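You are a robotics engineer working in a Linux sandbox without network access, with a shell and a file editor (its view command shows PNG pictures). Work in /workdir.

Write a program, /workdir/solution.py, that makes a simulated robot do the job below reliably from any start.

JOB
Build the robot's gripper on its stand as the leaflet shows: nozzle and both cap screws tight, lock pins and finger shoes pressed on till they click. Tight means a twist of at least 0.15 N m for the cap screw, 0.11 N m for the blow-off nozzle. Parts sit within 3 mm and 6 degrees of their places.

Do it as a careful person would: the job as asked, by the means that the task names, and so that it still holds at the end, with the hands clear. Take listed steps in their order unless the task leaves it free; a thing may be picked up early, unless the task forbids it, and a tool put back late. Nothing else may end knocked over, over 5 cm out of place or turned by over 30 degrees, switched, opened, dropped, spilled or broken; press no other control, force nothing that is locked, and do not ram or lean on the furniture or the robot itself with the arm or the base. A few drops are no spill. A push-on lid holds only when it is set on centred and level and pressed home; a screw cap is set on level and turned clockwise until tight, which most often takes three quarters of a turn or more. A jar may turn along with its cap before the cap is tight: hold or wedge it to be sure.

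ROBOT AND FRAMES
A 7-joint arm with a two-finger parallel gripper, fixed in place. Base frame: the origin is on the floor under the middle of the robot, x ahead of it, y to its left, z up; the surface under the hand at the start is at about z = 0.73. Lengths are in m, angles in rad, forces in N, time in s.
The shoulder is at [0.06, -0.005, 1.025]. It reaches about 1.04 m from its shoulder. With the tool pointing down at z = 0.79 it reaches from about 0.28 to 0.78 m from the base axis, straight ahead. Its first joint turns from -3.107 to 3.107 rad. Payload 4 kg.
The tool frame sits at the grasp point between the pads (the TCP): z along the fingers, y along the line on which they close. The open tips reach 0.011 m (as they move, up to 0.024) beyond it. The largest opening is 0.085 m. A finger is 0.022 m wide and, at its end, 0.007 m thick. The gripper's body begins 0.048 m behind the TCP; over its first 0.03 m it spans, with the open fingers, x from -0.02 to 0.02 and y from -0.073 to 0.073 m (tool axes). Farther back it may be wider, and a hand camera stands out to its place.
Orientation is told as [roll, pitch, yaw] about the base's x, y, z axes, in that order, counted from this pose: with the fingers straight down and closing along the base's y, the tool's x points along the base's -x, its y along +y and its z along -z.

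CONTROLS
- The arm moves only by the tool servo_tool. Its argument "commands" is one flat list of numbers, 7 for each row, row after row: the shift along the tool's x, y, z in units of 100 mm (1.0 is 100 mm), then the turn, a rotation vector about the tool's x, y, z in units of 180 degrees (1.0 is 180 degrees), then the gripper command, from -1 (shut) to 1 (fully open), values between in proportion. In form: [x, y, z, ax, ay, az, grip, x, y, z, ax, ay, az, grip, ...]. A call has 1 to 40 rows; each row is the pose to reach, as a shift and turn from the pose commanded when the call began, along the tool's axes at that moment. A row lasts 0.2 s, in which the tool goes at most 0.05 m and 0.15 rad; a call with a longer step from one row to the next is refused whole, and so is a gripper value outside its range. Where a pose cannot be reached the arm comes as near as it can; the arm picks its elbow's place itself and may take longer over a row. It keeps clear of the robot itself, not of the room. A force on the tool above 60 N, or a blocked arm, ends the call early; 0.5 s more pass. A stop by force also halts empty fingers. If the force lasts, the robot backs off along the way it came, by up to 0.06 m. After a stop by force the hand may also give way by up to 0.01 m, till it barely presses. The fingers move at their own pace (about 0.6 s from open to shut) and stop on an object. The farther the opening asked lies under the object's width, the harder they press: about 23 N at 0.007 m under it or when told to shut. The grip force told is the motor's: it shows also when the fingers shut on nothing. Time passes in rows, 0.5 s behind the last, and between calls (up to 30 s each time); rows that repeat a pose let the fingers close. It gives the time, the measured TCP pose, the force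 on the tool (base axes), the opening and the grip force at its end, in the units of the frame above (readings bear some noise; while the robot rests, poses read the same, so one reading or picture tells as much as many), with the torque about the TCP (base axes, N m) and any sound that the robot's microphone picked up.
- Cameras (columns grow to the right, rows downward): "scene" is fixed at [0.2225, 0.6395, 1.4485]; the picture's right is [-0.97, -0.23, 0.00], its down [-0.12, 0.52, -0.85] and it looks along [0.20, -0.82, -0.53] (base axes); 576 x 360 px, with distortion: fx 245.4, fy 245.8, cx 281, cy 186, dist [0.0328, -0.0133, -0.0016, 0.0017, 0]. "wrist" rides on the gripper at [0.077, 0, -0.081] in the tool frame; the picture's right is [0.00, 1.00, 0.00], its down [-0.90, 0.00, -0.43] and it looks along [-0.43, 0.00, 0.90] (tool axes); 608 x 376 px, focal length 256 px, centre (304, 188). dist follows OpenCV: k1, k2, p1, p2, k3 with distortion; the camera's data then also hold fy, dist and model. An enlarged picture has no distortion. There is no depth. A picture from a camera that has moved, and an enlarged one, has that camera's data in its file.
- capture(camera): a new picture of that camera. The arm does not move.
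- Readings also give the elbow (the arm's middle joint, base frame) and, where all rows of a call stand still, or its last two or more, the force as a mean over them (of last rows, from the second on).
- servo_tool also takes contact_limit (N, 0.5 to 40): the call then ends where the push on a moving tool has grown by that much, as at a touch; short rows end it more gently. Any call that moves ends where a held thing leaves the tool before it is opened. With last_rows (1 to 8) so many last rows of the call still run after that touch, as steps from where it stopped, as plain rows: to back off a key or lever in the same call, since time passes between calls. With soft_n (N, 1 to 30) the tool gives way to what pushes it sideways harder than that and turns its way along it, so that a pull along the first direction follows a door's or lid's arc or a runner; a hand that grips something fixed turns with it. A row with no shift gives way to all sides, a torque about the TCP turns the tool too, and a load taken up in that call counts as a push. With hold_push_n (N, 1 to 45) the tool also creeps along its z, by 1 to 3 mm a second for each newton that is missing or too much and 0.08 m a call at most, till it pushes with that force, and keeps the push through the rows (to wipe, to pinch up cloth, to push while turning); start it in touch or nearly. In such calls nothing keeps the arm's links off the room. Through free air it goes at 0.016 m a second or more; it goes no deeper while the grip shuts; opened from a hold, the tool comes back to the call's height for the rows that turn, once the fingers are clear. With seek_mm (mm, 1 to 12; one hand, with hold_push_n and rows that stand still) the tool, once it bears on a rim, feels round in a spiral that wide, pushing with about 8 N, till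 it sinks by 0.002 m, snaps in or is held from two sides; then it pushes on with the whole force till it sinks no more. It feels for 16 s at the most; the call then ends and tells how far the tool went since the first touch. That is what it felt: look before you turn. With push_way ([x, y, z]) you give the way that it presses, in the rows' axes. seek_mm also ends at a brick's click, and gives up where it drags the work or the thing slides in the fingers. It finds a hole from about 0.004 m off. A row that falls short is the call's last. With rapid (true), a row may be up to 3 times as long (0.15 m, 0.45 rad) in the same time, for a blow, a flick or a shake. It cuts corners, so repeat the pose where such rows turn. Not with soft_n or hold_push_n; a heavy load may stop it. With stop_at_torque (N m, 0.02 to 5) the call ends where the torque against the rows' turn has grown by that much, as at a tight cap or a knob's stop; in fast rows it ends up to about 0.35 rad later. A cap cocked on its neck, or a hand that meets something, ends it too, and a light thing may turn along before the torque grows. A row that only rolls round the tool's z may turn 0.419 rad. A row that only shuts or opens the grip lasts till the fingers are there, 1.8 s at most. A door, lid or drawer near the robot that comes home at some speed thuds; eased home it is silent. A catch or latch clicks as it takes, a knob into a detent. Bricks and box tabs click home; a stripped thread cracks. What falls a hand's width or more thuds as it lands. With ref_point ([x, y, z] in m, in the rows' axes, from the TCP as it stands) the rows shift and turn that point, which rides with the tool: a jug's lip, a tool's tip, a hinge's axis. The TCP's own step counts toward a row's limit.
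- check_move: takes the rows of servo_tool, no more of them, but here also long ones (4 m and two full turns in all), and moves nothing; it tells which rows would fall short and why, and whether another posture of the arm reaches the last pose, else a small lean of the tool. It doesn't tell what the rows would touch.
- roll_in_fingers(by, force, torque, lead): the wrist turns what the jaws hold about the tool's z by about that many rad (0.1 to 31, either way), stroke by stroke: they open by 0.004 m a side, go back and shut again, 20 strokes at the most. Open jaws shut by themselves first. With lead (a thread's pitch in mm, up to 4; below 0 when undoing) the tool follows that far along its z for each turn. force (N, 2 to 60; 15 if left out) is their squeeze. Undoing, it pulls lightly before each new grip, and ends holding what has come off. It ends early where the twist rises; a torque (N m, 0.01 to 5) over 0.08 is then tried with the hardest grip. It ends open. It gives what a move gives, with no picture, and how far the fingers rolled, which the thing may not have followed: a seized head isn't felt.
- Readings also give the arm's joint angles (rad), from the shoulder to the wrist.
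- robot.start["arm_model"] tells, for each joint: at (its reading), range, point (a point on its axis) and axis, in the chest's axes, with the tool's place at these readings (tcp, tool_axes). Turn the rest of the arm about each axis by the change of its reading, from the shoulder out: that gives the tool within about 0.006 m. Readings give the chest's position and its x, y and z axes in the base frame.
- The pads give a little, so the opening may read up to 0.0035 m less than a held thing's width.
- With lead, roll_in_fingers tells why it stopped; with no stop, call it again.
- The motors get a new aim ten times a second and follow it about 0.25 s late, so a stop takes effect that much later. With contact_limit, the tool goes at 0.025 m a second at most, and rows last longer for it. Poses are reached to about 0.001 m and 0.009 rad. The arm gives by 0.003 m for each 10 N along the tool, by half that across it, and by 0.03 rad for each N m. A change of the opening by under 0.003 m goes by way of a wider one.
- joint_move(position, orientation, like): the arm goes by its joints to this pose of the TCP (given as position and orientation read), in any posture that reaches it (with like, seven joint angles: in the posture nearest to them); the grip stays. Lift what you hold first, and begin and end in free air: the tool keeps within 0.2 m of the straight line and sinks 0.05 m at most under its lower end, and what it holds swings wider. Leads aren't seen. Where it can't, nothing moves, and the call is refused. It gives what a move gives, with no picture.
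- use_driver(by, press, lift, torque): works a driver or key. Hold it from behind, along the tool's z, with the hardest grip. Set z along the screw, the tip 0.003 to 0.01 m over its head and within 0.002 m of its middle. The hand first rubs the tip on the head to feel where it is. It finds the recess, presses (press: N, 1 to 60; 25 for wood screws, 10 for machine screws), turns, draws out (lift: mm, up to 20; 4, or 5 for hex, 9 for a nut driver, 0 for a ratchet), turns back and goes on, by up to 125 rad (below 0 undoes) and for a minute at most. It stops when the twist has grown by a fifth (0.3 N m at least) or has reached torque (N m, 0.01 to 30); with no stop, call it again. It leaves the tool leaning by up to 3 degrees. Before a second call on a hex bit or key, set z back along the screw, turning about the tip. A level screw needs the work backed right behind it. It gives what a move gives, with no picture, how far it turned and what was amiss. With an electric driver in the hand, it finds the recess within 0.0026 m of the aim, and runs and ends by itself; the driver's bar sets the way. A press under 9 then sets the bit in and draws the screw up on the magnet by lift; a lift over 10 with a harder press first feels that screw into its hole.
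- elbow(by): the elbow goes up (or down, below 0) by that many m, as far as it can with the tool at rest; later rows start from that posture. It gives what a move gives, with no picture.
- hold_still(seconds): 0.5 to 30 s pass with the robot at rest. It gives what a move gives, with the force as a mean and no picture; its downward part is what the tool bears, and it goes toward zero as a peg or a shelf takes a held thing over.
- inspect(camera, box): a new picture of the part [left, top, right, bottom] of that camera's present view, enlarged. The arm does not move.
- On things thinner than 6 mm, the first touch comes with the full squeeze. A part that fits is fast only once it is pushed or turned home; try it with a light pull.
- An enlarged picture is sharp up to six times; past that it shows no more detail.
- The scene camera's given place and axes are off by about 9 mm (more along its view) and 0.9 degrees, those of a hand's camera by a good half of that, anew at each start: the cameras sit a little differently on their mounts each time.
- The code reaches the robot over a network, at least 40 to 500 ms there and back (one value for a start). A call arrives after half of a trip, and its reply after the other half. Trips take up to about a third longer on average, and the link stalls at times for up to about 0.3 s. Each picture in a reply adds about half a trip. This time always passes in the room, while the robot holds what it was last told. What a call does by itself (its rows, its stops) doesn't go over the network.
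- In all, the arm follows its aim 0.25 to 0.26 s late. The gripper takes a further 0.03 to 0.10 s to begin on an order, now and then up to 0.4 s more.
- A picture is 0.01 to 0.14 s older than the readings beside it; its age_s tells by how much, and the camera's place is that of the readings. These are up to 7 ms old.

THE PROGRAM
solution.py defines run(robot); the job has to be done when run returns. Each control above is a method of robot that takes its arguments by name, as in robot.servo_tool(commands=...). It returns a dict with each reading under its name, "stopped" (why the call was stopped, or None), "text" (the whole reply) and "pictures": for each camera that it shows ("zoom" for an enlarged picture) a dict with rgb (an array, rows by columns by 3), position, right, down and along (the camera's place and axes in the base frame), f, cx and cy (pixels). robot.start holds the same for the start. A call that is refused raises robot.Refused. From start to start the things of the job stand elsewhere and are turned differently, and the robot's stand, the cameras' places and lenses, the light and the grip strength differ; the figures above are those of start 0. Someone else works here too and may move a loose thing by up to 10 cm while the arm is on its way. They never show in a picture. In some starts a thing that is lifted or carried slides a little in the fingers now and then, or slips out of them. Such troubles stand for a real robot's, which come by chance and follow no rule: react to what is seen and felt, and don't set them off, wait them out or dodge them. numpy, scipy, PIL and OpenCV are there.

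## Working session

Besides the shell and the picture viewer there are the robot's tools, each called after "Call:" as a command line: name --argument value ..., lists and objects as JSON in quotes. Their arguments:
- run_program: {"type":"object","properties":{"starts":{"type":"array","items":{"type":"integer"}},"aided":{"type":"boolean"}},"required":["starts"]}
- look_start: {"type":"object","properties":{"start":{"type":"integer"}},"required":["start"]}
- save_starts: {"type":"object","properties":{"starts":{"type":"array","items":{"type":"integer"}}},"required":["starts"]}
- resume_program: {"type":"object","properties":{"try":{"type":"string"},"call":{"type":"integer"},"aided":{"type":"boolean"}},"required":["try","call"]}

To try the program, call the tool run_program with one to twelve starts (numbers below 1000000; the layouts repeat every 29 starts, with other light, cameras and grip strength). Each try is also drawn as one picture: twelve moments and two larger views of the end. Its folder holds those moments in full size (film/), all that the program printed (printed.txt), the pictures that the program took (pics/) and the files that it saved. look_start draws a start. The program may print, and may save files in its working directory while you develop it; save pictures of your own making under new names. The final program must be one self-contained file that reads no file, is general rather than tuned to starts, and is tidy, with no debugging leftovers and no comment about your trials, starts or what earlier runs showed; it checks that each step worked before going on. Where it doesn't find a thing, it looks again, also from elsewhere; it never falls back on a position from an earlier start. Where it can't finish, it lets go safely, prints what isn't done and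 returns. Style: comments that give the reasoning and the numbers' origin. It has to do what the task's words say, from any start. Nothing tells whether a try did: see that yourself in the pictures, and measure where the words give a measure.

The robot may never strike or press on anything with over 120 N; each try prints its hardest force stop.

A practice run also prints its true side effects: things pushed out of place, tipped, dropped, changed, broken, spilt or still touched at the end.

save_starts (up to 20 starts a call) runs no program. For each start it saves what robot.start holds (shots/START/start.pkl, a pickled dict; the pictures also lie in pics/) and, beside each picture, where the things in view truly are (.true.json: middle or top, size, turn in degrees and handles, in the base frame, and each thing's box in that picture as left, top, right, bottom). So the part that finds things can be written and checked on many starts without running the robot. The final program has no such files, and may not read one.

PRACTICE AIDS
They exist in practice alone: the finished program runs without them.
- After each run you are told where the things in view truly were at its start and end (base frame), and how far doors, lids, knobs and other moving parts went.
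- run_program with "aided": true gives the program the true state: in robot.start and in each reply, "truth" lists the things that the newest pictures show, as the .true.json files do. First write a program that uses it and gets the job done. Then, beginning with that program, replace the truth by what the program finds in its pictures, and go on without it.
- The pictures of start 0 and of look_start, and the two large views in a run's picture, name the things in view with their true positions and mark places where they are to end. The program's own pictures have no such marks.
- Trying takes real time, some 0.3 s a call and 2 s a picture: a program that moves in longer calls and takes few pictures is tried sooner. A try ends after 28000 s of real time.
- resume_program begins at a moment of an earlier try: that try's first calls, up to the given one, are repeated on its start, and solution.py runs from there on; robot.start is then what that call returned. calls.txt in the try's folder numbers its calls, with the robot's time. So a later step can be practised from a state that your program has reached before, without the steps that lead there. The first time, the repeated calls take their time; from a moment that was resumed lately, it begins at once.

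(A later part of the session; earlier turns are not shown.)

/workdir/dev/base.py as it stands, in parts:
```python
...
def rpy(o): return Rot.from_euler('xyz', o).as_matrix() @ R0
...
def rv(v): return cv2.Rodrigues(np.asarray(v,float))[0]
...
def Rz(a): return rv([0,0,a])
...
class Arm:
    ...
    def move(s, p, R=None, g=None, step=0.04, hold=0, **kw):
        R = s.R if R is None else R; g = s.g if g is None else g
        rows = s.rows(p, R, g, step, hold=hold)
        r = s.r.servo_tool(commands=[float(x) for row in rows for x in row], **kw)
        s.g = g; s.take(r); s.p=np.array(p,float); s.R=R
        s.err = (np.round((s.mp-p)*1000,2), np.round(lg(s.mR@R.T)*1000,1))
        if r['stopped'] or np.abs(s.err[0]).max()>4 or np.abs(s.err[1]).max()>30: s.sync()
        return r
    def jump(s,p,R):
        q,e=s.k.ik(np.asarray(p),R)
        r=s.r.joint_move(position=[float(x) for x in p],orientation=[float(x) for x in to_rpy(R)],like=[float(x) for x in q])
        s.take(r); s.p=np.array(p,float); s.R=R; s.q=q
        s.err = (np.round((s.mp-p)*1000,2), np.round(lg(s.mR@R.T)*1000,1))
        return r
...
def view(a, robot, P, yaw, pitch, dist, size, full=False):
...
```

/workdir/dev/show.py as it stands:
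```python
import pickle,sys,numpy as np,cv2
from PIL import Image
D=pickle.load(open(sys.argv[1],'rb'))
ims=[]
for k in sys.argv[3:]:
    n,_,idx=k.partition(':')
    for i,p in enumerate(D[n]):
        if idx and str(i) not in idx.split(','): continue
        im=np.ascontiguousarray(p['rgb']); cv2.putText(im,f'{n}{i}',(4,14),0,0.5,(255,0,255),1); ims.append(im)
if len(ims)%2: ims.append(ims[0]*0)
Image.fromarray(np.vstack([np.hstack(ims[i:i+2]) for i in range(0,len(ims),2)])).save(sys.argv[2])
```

View /workdir/pics/a.png

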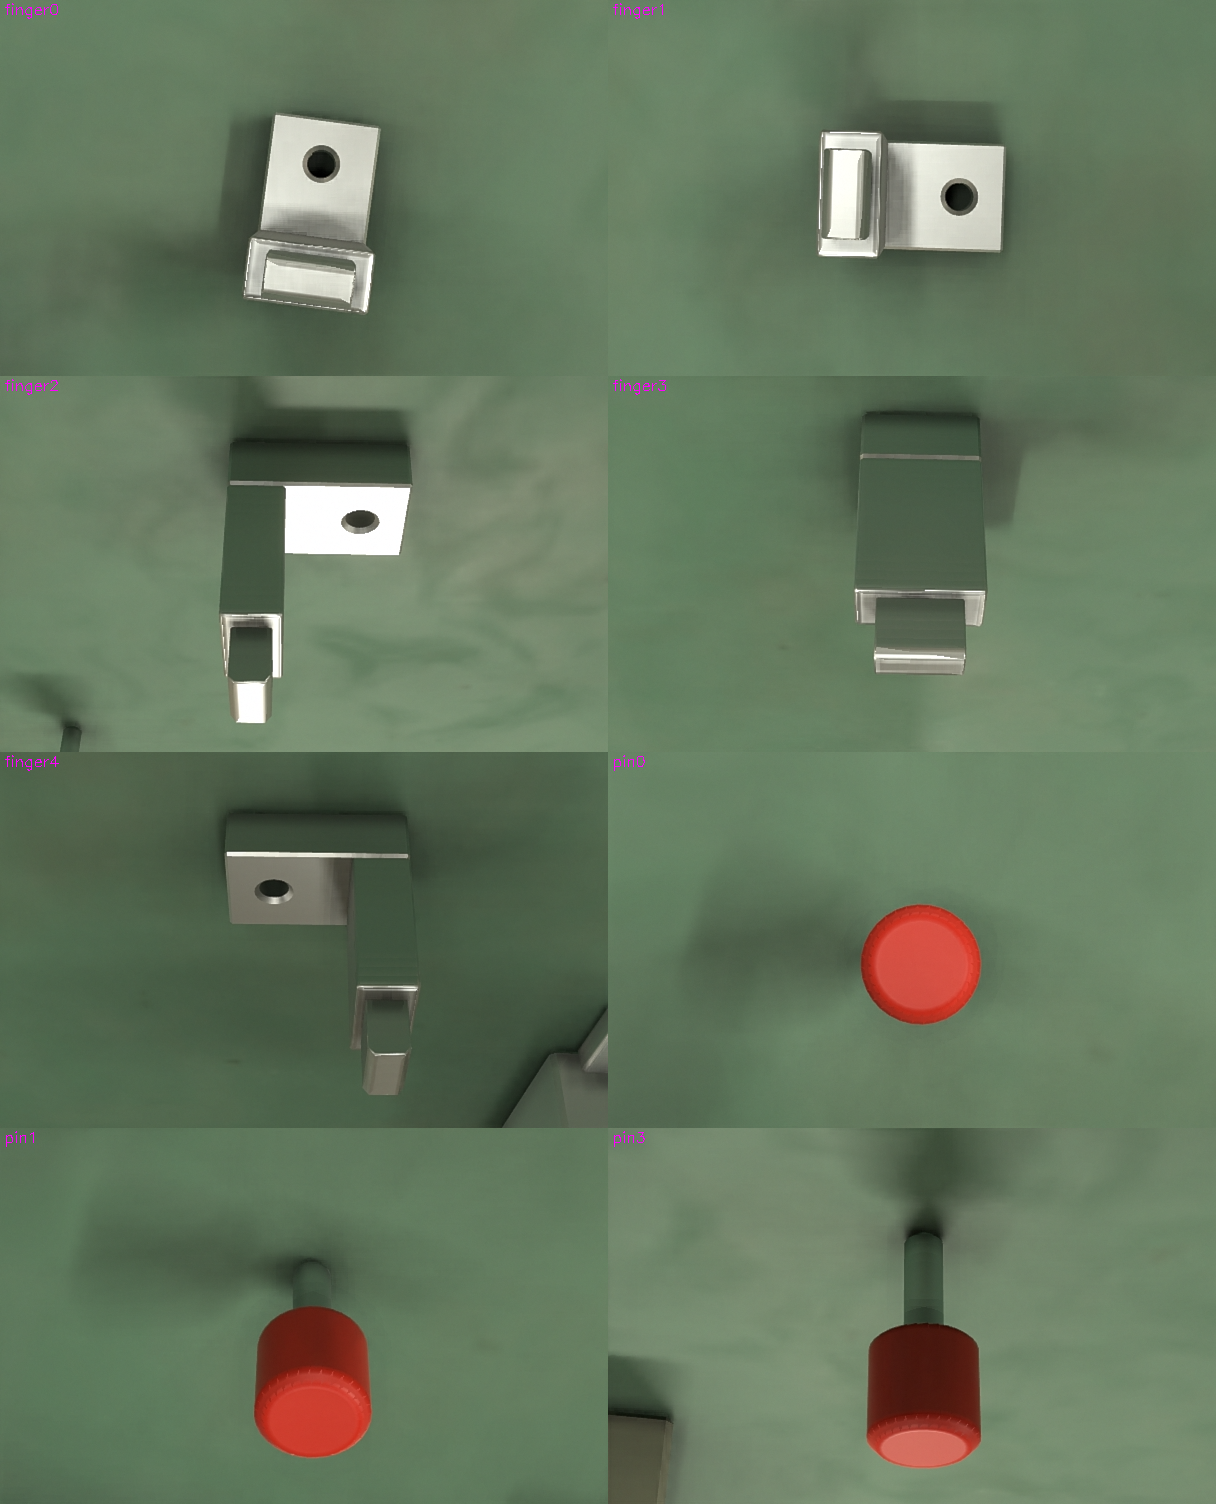

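View /workdir/pics/b.png

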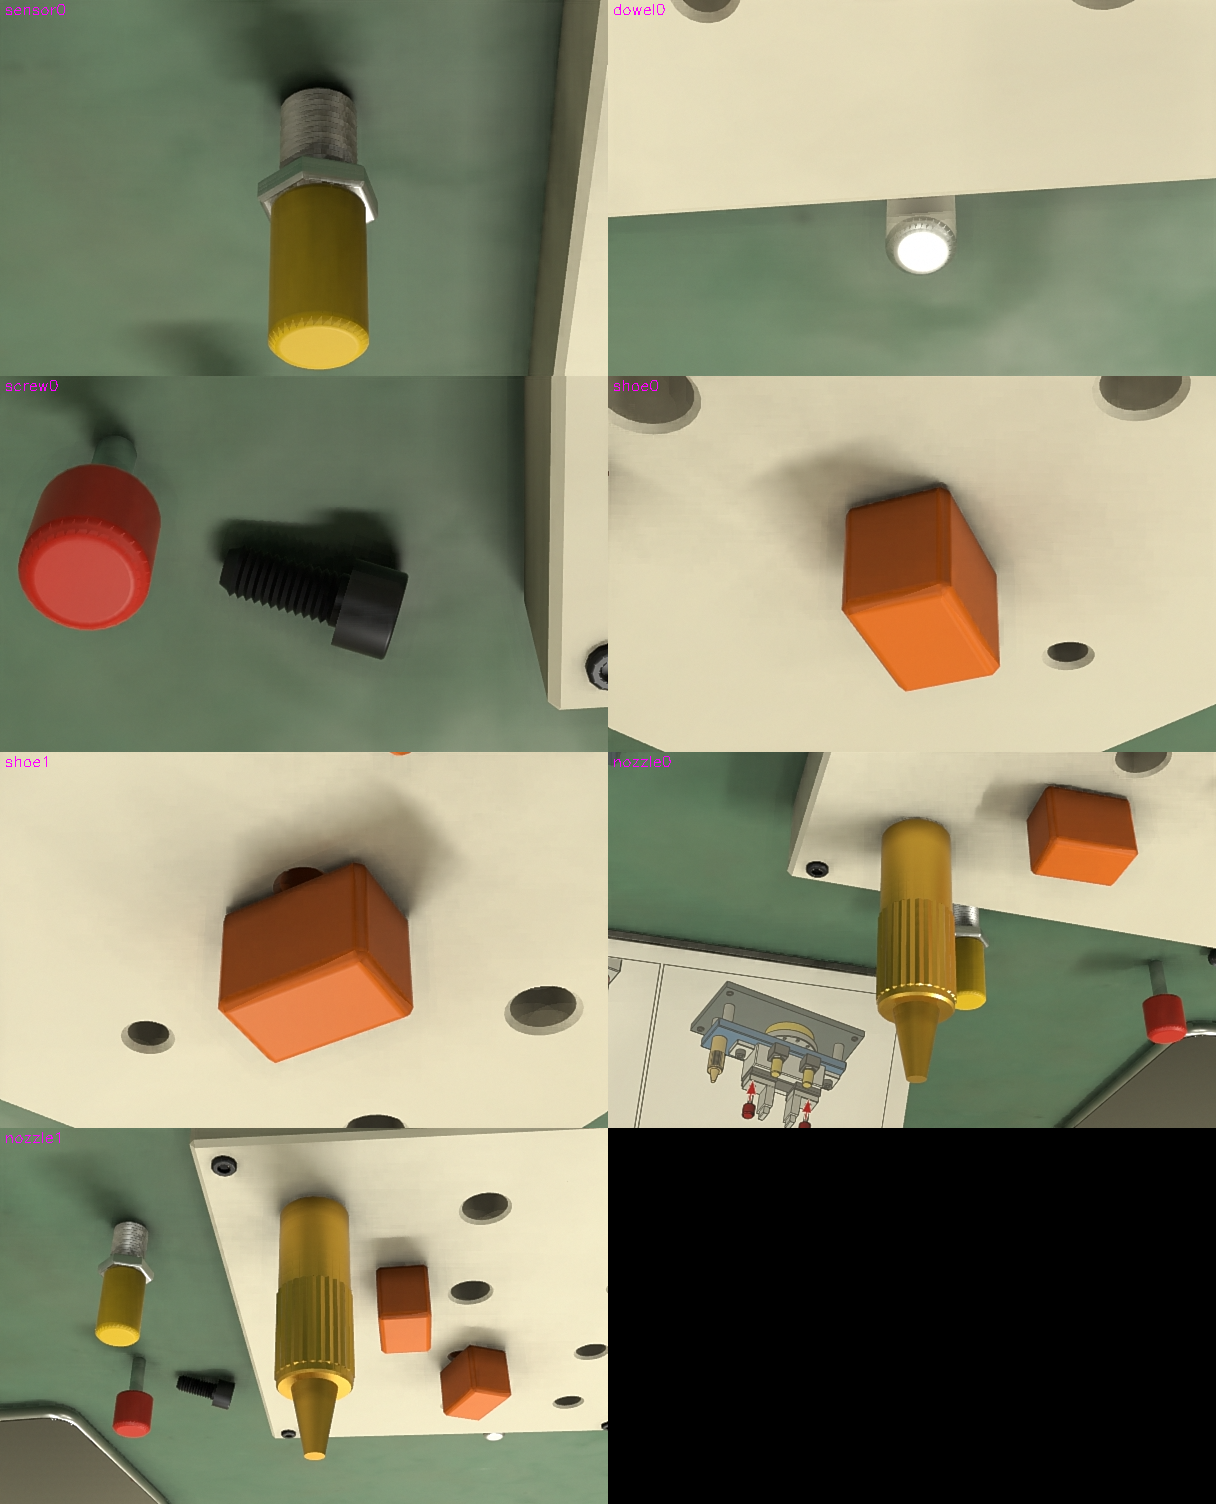

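```bash
cd /workdir; python3 dev/show.py runs/009_start0/D.pkl pics/a.png tray:0,2 key:0,1,2 body:0,1,2,4 plate:0
```

```text
(no output)
```

View /workdir/pics/a.png

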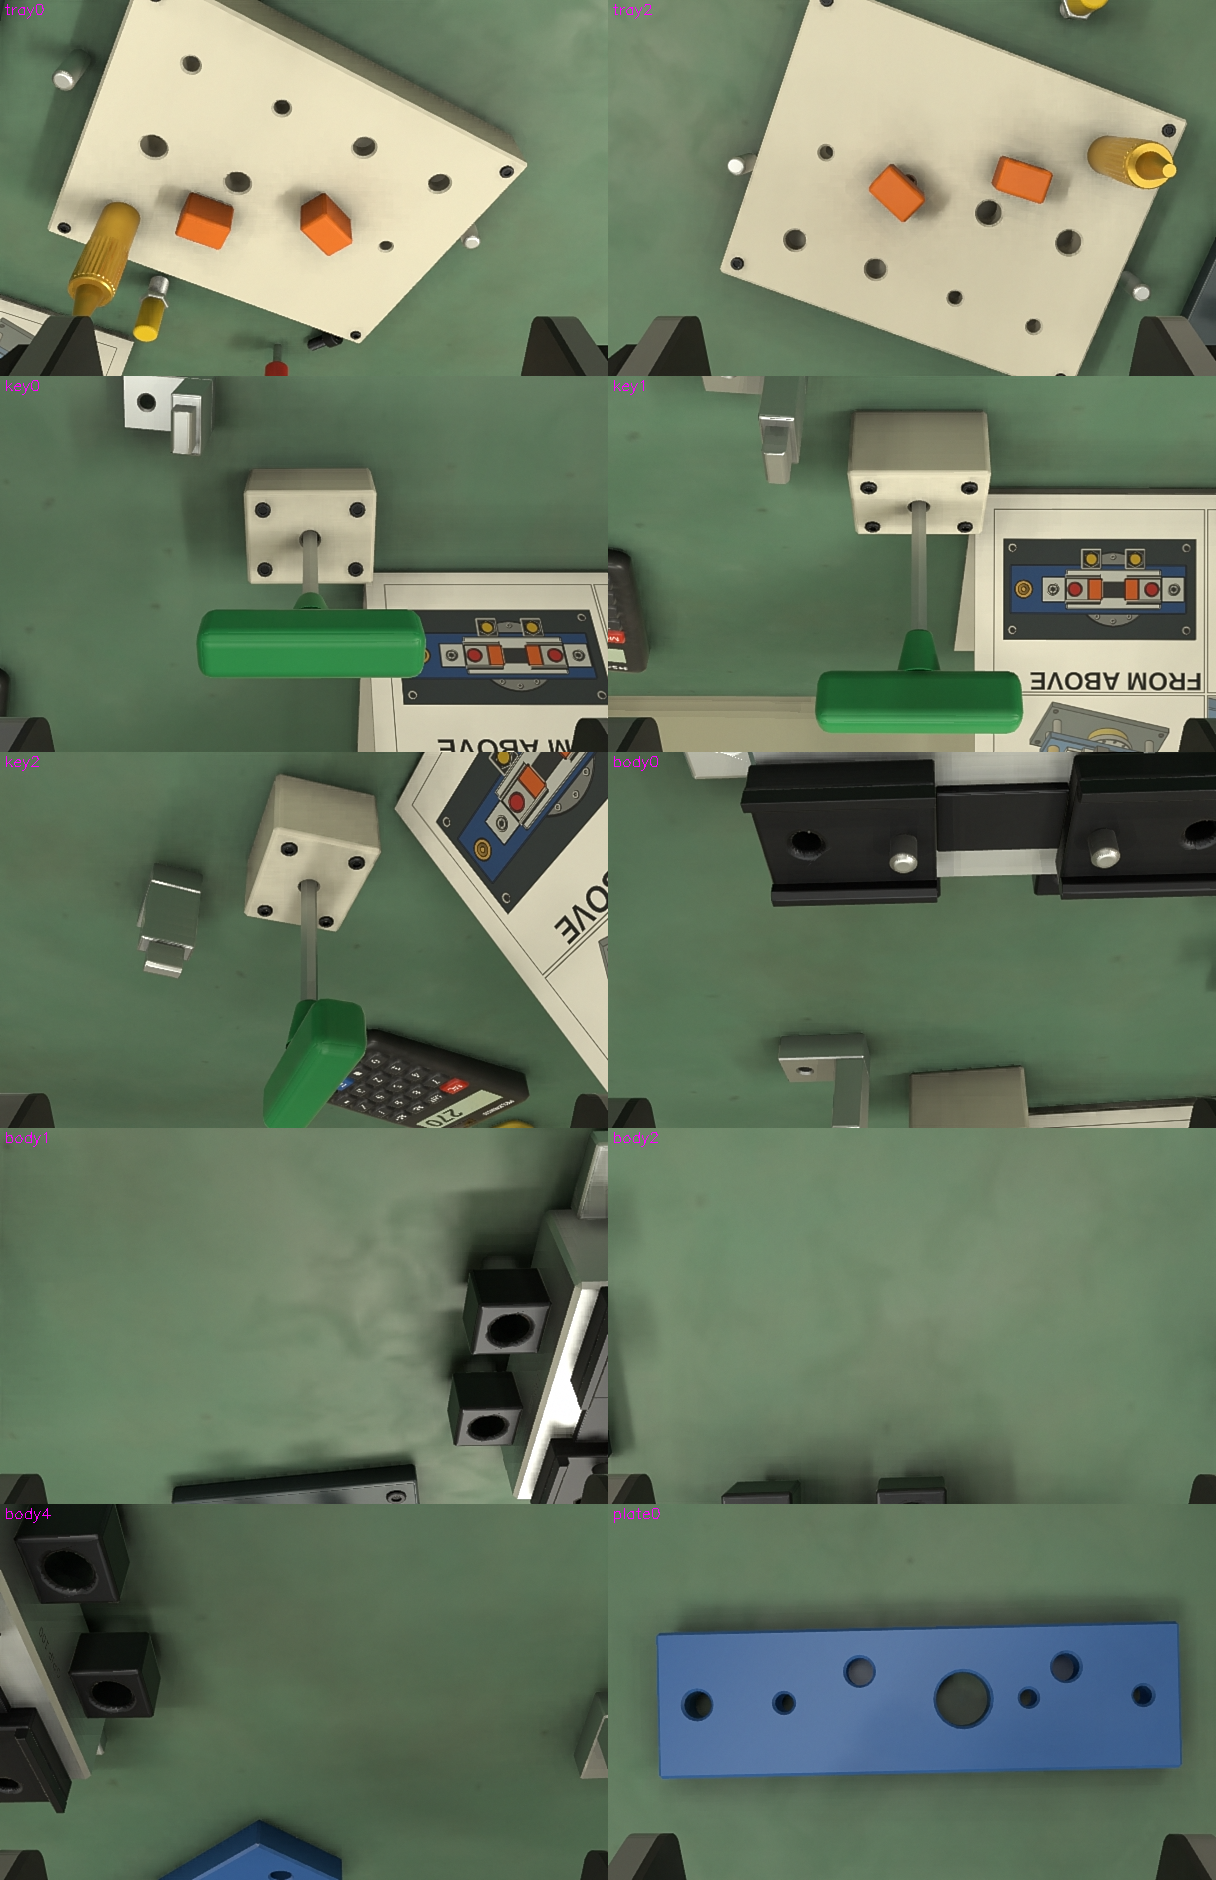

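```bash
cd /workdir; cat > dev/cal0.py <<'E'
import pickle,numpy as np,cv2,sys
from scipy.optimize import least_squares
sys.path.insert(0,'dev')
from base import *
from PIL import Image
class Cam:
    def __init__(s,p,d=np.zeros(6)):
        s.rgb=p['rgb']; s.f=p['f']; s.c0=np.array([p['cx']-.5,p['cy']-.5])
        U,_,V=np.linalg.svd(np.array([p['right'],p['down'],p['along']]).T); R=U@V
        s.o=np.array(p['position'])+R@d[:3]; s.R=R@rv(d[3:])
    def px(s,P):
        q=(np.asarray(P)-s.o)@s.R; return s.c0+s.f*q[...,:2]/q[...,2:]
    def at(s,uv,z):
        uv=np.asarray(uv,float); d=np.concatenate([(uv-s.c0)/s.f,np.ones(uv.shape[:-1]+(1,))],-1)@s.R.T
        return s.o+d*((z-s.o[2])/d[...,2:])
def rings(rgb):
    g=cv2.cvtColor(rgb,cv2.COLOR_RGB2GRAY).astype(np.float32)
    bg=cv2.medianBlur(g.astype(np.uint8),31).astype(np.float32)
    m=((g<0.72*bg)&(bg>90)).astype(np.uint8)
    n,L,st,ce=cv2.connectedComponentsWithStats(m); out=[]
    for i in range(1,n):
        x,y,w,h,a=st[i]
        if 7<w<18 and 6<h<18 and L[int(round(ce[i][1])),int(round(ce[i][0]))]!=i and a>18:
            W=np.clip(bg-g,0,None)*cv2.dilate((L==i).astype(np.uint8),np.ones((3,3)))
            yy,xx=np.nonzero(W); out.append([np.average(xx,weights=W[yy,xx]),np.average(yy,weights=W[yy,xx])])
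    return np.array(out)
if __name__=='__main__':
    D=pickle.load(open('runs/009_start0/D.pkl','rb'))
    obs=[(p,rings(p['rgb'])) for p in D['stand']]
    ang=np.radians([0,30,-30,180,150,210]); 
    def pts(x): return np.c_[x[6]+x[9]*np.cos(ang+x[10]),x[7]+x[9]*np.sin(ang+x[10]),np.full(6,x[8])]
    for p,u in obs: print(len(u),Cam(p).at(u,0.77).mean(0).round(4))
    x=np.r_[np.zeros(6),0.615,0.013,0.77,0.034,0]
    def res(x):
        r=[]
        for p,u in obs:
            c=Cam(p,x[:6]); q=c.px(pts(x))
            if len(u)!=6: continue
            u=u-u.mean(0)+q.mean(0),u
            j=np.linalg.norm(u[0][:,None]-q[None],axis=2).argmin(1); r.append((u[1]-q[j]).ravel())
        return np.concatenate(r)
    s=least_squares(res,x,x_scale=0.001); print((s.x*1000).round(2),s.fun.std(),np.sqrt(np.diag(np.linalg.inv(s.jac.T@s.jac)))*s.fun.std()*1000); print(s.fun.reshape(-1,6,2).mean(1).round(2))
    np.save('dev/d0.npy',s.x[:6])
E
python3 dev/cal0.py
```

```text
6 [ 0.6199 -0.0022  0.77  ]
8 [0.6188 0.0101 0.77  ]
6 [ 0.6138 -0.0008  0.77  ]
7 [ 0.6125 -0.0035  0.77  ]
6 [ 0.6122 -0.0071  0.77  ]
7 [ 0.6179 -0.0046  0.77  ]
7 [0.6212 0.0019 0.77  ]
[-3.9000e-01 -1.9100e+00  5.7730e+01  4.3700e+00 -6.8200e+00  2.2600e+00
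  6.1485e+02 -3.7400e+00  7.6774e+02  2.7840e+01 -1.9200e+00] 0.05154452748500585 [0.59789271 0.1281556  3.87054642 0.45617292 2.77400007 4.56018732
 0.08887694 0.06783994 0.09020206 0.51653931 5.2628153 ]
[[-0.   -0.  ]
 [-0.    0.01]
 [ 0.   -0.01]]
```

```bash
cd /workdir; python3 - <<'E'
import re
s=open('dev/cal0.py').read()
s=s[:s.index("    x=np.r_[np.zeros(6)")]+'''    x=np.r_[np.zeros(6),0.615,-0.004,0.77,0.036,0]
    M=[]
    for p,u in obs:
        q=Cam(p).px(pts(x)); best=None
        for a in u:
            for b in q:
                d=np.linalg.norm(u[None]-(q+a-b)[:,None],axis=2); sc=np.minimum(d.min(1),10).sum()
                if best is None or sc<best[0]: best=(sc,u[d.argmin(1)])
        print(best[0]); M.append(best[1])
    def res(x): return np.concatenate([(Cam(p,x[:6]).px(pts(x))-u).ravel() for (p,_),u in zip(obs,M)])
    s=least_squares(res,x,x_scale=0.001); np.set_printoptions(suppress=True); print((s.x*1000).round(2),s.fun.std(),(np.sqrt(np.diag(np.linalg.inv(s.jac.T@s.jac)))*s.fun.std()*1000).round(2)); print(s.fun.reshape(-1,6,2).mean(1).round(2))
    np.save('dev/d0.npy',s.x[:6])
'''
open('dev/cal0.py','w').write(s)
E
python3 dev/cal0.py
```

```text
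6 [ 0.6199 -0.0022  0.77  ]
8 [0.6188 0.0101 0.77  ]
6 [ 0.6138 -0.0008  0.77  ]
7 [ 0.6125 -0.0035  0.77  ]
6 [ 0.6122 -0.0071  0.77  ]
7 [ 0.6179 -0.0046  0.77  ]
7 [0.6212 0.0019 0.77  ]
12.551250944942684
11.219582559129073
10.160774211317522
10.596597177456522
10.551897078566899
11.146479647195669
11.823303678244066
[  1.4   -1.79  30.39   4.71 -13.84  20.21 615.19  -4.4  769.22  31.35
 -20.75] 0.23529291697070948 [0.59 0.37 8.28 1.58 2.46 4.66 0.15 0.16 0.31 1.08 4.92]
[[-0.33  0.25]
 [ 0.38  0.13]
 [ 0.16 -0.08]
 [-0.1  -0.25]
 [-0.15 -0.03]
 [ 0.28  0.16]
 [-0.24 -0.18]]
```

```bash
cd /workdir; cat dev/base.py > solution.py; cat >> solution.py <<'E'
def run(robot):
    a = Arm(robot); D={}
    def V(name,P,views,dist,size):
        r=None
        for yaw,pitch in views:
            try:
                r=view(a,robot,P,yaw,pitch,dist,size); D.setdefault(name,[]).append(r['pictures']['zoom'])
            except robot.Refused as e: print(name,yaw,pitch,e)
        return r
    pi=np.pi
    for d in (0.19,0.42):
        V('stand',[0.615,-0.004,0.77],[(pi/2,0.445),(pi,0.445),(1.5*pi,0.2),(0.4,-0.1)],d,0.13)
    V('stand2',[0.615,-0.02,0.76],[(0.1,-0.6),(1.57,-0.5)],0.27,0.24)
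    r=V('b',[0.588,-0.236,0.756],[(2.98,0.445)],0.25,0.3)
    t=[t for t in r['truth'] if t['name']=='gripper body'][0]; print(t)
    y=np.radians(t['yaw'])
    V('body',t['centre'],[(y+pi/2,0.445),(y+pi/2,-0.5),(y,-0.4),(y+pi,-0.4),(y-pi/2+0.3,-0.5),(y,0.445)],0.23,0.19)
    V('key',[0.748, -0.235, 0.796],[(pi,0.445),(1.57,0.3)],0.27,0.2)
    V('tray',[0.6, 0.24, 0.755],[(pi,0.445),(pi/2,0.2)],0.3,0.27)
    V('sensor',[0.719, 0.208, 0.751],[(pi,0.445),(2.3,-0.3)],0.22,0.09)
    V('dowel',[0.593, 0.122, 0.743],[(pi,0.445),(0.2,-0.6)],0.22,0.09)
    sc=robot.start['pictures']['scene']; P=sc['position']+sc['along']*0.36
    a.move(a.p+[0,0,0.1]); 
    az=np.arctan2(sc['along'][1],sc['along'][0])
    P=np.array([0.30,0.33,1.22])
    for yaw,g in ((az+2*pi,1),(az+2*pi,-0.5),(az+1.5*pi,-0.5)):
        a.jump(P,rpy([0,0.0,yaw])); a.move(a.p,g=g,hold=4)
        r=robot.inspect(camera='scene',box=[140,70,430,250]); D.setdefault('hand',[]).append(dict(r['pictures']['zoom'],tcp=a.mp,R=a.mR))
    a.jump([0.5,0,0.95],rpy([0,0,pi]))
    for g in (1,0,-0.7,-1):
        a.move(a.p,g=g,hold=4); r=robot.capture(camera='wrist'); D.setdefault('own',[]).append(dict(r['pictures']['wrist'],tcp=a.mp,R=a.mR,w=a.last['gripper_width']))
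    pickle.dump(D,open('D.pkl','wb'))
E
```

```text
(no output)
```

Call:
run_program --starts '[0]' --aided true

```text
start 0: the program ran to its end; ended at 228 s after 113 calls; force stops 0; side effects: none; picture: runs/010_start0/film.png
truly, at the start (base frame, m): adapter plate middle [0.487, -0.42, 0.737], turned 37.0 degrees; gripper body middle [0.588, -0.236, 0.756], turned 81.0 degrees; steel dowel middle [0.593, 0.122, 0.743], turned 72.0 degrees; jaw sensor middle [0.719, 0.208, 0.751], turned -109.0 degrees; gripper finger middle [0.415, -0.054, 0.758], turned 178.0 degrees; steel dowel middle [0.582, 0.342, 0.743], turned 19.0 degrees; jaw sensor middle [0.742, 0.043, 0.751], turned 175.0 degrees; gripper finger middle [0.694, -0.296, 0.758], turned -95.0 degrees; cap screw middle [0.714, 0.325, 0.735], turned -142.0 degrees; lock pin middle [0.74, 0.303, 0.747], turned 100.0 degrees; finger shoe middle [0.6, 0.261, 0.767], turned -24.0 degrees; cap screw middle [0.637, -0.078, 0.753], turned 95.0 degrees; lock pin middle [0.494, 0.068, 0.747], turned 143.0 degrees; finger shoe middle [0.627, 0.206, 0.767], turned -177.0 degrees; blow-off nozzle middle [0.653, 0.169, 0.788], turned -90.0 degrees; t-handle hex key middle [0.748, -0.235, 0.796], turned -90.0 degrees
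truly, at the end (base frame, m): adapter plate middle [0.487, -0.42, 0.737], turned 37.0 degrees; gripper body middle [0.588, -0.236, 0.756], turned 81.0 degrees; steel dowel middle [0.593, 0.122, 0.743], turned 72.0 degrees; jaw sensor middle [0.719, 0.208, 0.751], turned -109.0 degrees; gripper finger middle [0.415, -0.054, 0.758], turned 178.0 degrees; steel dowel middle [0.582, 0.342, 0.743], turned 19.0 degrees; jaw sensor middle [0.742, 0.043, 0.751], turned 175.0 degrees; gripper finger middle [0.694, -0.296, 0.758], turned -95.0 degrees; cap screw middle [0.714, 0.325, 0.735], turned -142.0 degrees; lock pin middle [0.74, 0.303, 0.747], turned 100.0 degrees; finger shoe middle [0.6, 0.261, 0.767], turned -24.0 degrees; cap screw middle [0.637, -0.078, 0.753], turned 95.0 degrees; lock pin middle [0.494, 0.068, 0.747], turned 143.0 degrees; finger shoe middle [0.627, 0.206, 0.767], turned -177.0 degrees; blow-off nozzle middle [0.653, 0.169, 0.788], turned -90.0 degrees; t-handle hex key middle [0.748, -0.235, 0.796], turned -90.0 degrees
{'name': 'gripper body', 'centre': [0.588, -0.236, 0.756], 'size': [0.156, 0.066, 0.053], 'yaw': 81.0, 'tilt': 0, 'foot_top_z': [0.73, 0.783]}
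body 2.9845130209103035 -0.5 it found no way there; nothing moved
sensor 2.3 -0.3 it found no way there; nothing moved
```

```bash
cd /workdir; python3 dev/show.py runs/010_start0/D.pkl pics/a.png body hand own:2
```

```text
Traceback (most recent call last):
  File "/workdir/dev/show.py", line 11, in <module>
    Image.fromarray(np.vstack([np.hstack(ims[i:i+2]) for i in range(0,len(ims),2)])).save(sys.argv[2])
                               ~~~~~~~~~^^^^^^^^^^^^
    return _nx.concatenate(arrs, 1, dtype=dtype, casting=casting)
           ~~~~~~~~~~~~~~~^^^^^^^^^^^^^^^^^^^^^^^^^^^^^^^^^^^^^^^
ValueError: all the input array dimensions except for the concatenation axis must match exactly, but along dimension 0, the array at index 0 has size 376 and the array at index 1 has size 358
```

View /workdir/pics/a.png

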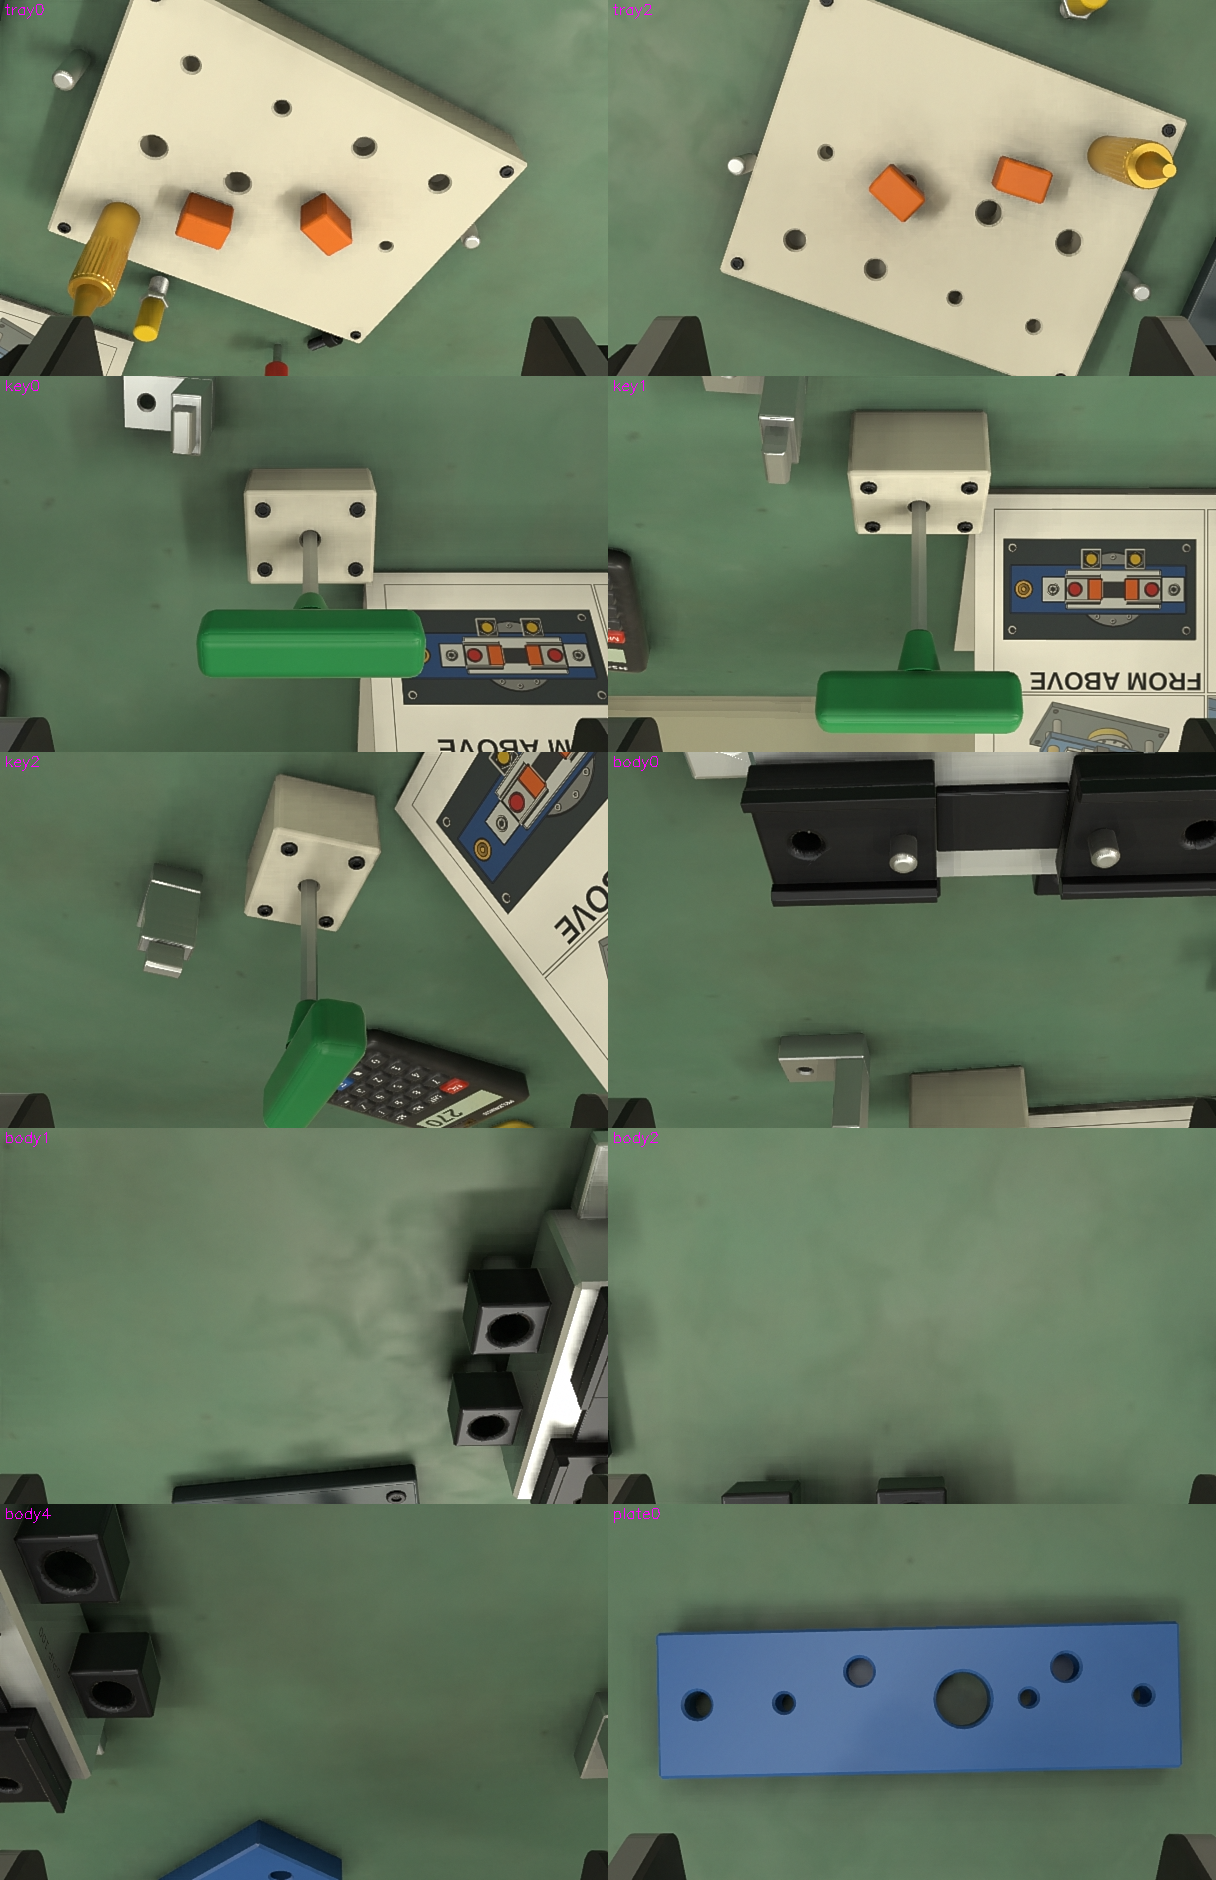

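```bash
cd /workdir; sed -i "s/im=np.ascontiguousarray(p\['rgb'\]);/im=np.zeros((376,608,3),np.uint8); q=p['rgb'][:376,:608]; im[:q.shape[0],:q.shape[1]]=q;/" dev/show.py; python3 dev/show.py runs/010_start0/D.pkl pics/a.png body:0,1,2,3 hand own:2
python3 - <<'E'
s=open('dev/cal0.py').read()
s=s.replace("for p in D['stand']]","for p in D['stand']+pickle.load(open('runs/010_start0/D.pkl','rb'))['stand']]").replace("7<w<18 and 6<h<18","7<w<28 and 6<h<28").replace("astype(np.uint8),31)","astype(np.uint8),51)").replace("0.77,0.036,0]","0.768,0.035,0]").replace("np.minimum(d.min(1),10)","np.minimum(d.min(1),15)").replace("    for p,u in obs: print(len(u),Cam(p).at(u,0.77).mean(0).round(4))\n","")
open('dev/cal0.py','w').write(s)
E
python3 dev/cal0.py
```

```text
3.4002120472165958
10.629635292465622
9.930976962779061
11.208154418494033
9.380009979556123
10.834060038603367
7.9329966213733645
28.835413129649467
25.385055634321883
26.18986955024432
14.872436897345448
10.369697245161056
10.540979414923447
8.912154427819923
5.425209612994033
[ -0.79  -2.03   3.     4.86  -5.28   1.28 615.78  -4.82 769.82  34.99
  -0.65] 0.36263112126736546 [0.03 0.03 0.25 0.11 0.11 2.52 0.01 0.01 0.05 0.04 2.51]
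[[-0.25 -0.04]
 [ 0.57  0.35]
 [ 0.36 -0.39]
 [ 0.29  0.05]
 [-0.08 -0.19]
 [ 0.47  0.36]
 [-0.18 -0.62]
 [ 0.49 -0.11]
 [ 0.23 -0.26]
 [-0.74  0.05]
 [-0.42  0.52]
 [-0.41  0.3 ]
 [-0.36 -0.33]
 [ 0.18  0.02]
 [ 0.35  0.11]]
```

View /workdir/pics/a.png

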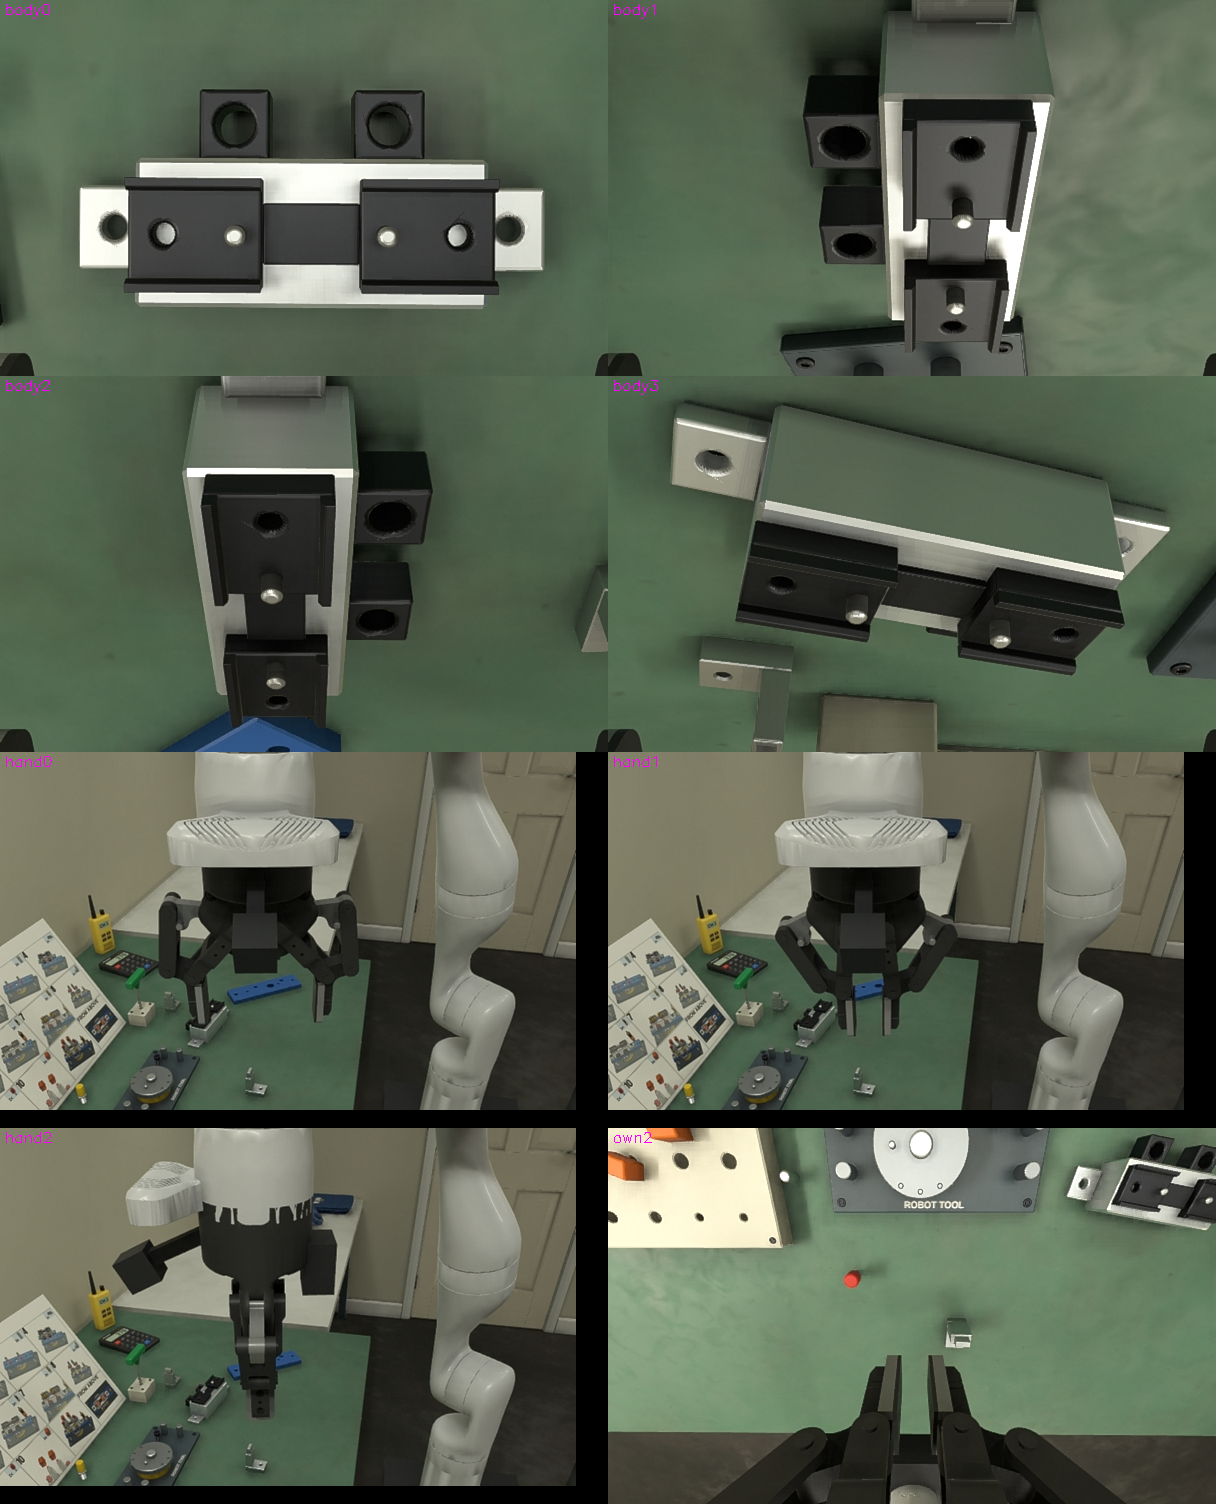

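```bash
cd /workdir; cat > dev/meas.py <<'E'
import sys; sys.path.insert(0,'dev')
from cal0 import *
np.set_printoptions(suppress=True,precision=1,linewidth=150)
d0=np.load('dev/d0.npy')
A=pickle.load(open('runs/009_start0/D.pkl','rb')); B=pickle.load(open('runs/010_start0/D.pkl','rb'))
def ortho(p,org,yaw,z,xr,yr,s=5,d=d0,vert=False):
    c=Cam(p,d); X,Y=np.meshgrid(np.arange(xr[0],xr[1],1/s),np.arange(yr[1],yr[0],-1/s))
    L=np.stack([X,np.full_like(X,z),Y],-1) if vert else np.stack([X,Y,np.full_like(X,z)],-1)
    uv=c.px(L/1000@Rz(np.radians(yaw)).T+np.array([org[0],org[1],0.73])).astype(np.float32)
    im=cv2.remap(((c.rgb/255)**0.6*255).astype(np.uint8),uv[...,0],uv[...,1],cv2.INTER_CUBIC)
    o=im.copy()
    for x in range(-200,200,10):
        u=int((x-xr[0])*s); cv2.line(o,(u,0),(u,2000),(255,0,0),1); cv2.putText(im,str(x),(u+1,10),0,0.35,(255,255,0)); cv2.putText(o,str(x),(u+1,10),0,0.35,(255,255,0))
        v=int((yr[1]-x)*s); cv2.line(o,(0,v),(3000,v),(255,0,0),1); cv2.putText(im,str(x),(1,v-1),0,0.35,(255,255,0)); cv2.putText(o,str(x),(1,v-1),0,0.35,(255,255,0))
    return (im*0.65+o*0.35).astype(np.uint8)
def save(ims,f='pics/a.png'):
    w=max(i.shape[1] for i in ims); Image.fromarray(np.vstack([np.pad(i,((0,4),(0,w-i.shape[1]),(0,0))) for i in ims])).save(f)
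def tri(obs,org=(0,0),yaw=0,d=d0):
    M=np.zeros((3,3));b=np.zeros(3)
    for p,uv in obs:
        c=Cam(p,d); v=c.at(uv,0.73)-c.o; v/=np.linalg.norm(v); Q=np.eye(3)-np.outer(v,v); M+=Q; b+=Q@c.o
    P=np.linalg.solve(M,b)
    return (P-[org[0],org[1],0.73])@Rz(np.radians(yaw))*1000, np.array([np.linalg.norm(Cam(p,d).px(P)-uv) for p,uv in obs])
E
cat > dev/m1.py <<'E'
from meas import *
S=(0.61578,-0.00482)
save([ortho(A['stand'][3],S,-90,10,(-100,130),(-60,60)),ortho(A['stand'][3],S,-90,40,(-100,130),(-45,45)),ortho(A['plate'][0],(0.487,-0.42),37,14,(-115,115),(-35,35))])
b=B['body']; o=((0.588,-0.236),81)
for n,ob in dict(pegL=[(b[0],(235,236)),(b[1],(956-608,308)),(b[2],(271,596-376)),(b[3],(1000-608,640-376))],
  pegR=[(b[0],(387,237)),(b[1],(963-608,221)),(b[2],(276,683-376)),(b[3],(856-608,617-376))],
  holeR=[(b[0],(459,235)),(b[1],(967-608,148)),(b[3],(782-608,585-376))],
  holeL=[(b[0],(164,234)),(b[1],(954-608,327)),(b[2],(270,522-376))],
  sensR=[(b[0],(389,125)),(b[1],(843-608,143)),(b[2],(378,621-376))],
  sensL=[(b[0],(235,124)),(b[1],(853-608,245)),(b[2],(390,519-376))],
  earR=[(b[0],(510,229)),(b[3],(713-608,464-376))],
  earRc=[(b[0],(543,270)),(b[3],(676-608,417-376))],
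  bodyc=[(b[0],(485,304)),(b[3],(765-608,508-376)),(b[1],(1051-608,102))],
  jawc=[(b[0],(498,291)),(b[3],(749-608,551-376)),(b[1],(1037-608,121))],
  ).items(): print(n,*tri(ob,*o))
E
cd dev; sed -i 's#^import sys; sys.path.insert(0,.dev.)#import sys,os; os.chdir("/workdir"); sys.path.insert(0,"/workdir/dev")#' meas.py; python3 m1.py
```

```text
pegL [20.9 10.4 51.9] [0.4 0.4 0.1 0.1]
pegR [-21.   10.6  52.1] [1.1 0.7 0.4 0.7]
holeR [-41.8  10.7  45.9] [0.3 1.3 1.1]
holeL [41.9 10.3 45.6] [1.  1.2 1.4]
sensR [-24.2 -22.6  25.7] [1.3 0.8 0.5]
sensL [ 23.5 -22.9  25.6] [0.7 0.7 0.1]
earR [-66.1  10.9   8.9] [0.3 0.3]
earRc [-77.4  24.7   7.2] [0.4 0.5]
bodyc [-50.5  31.4  38.2] [1.2 1.7 0.5]
jawc [-52.4  26.3  47.9] [0.8 2.5 3.1]
```

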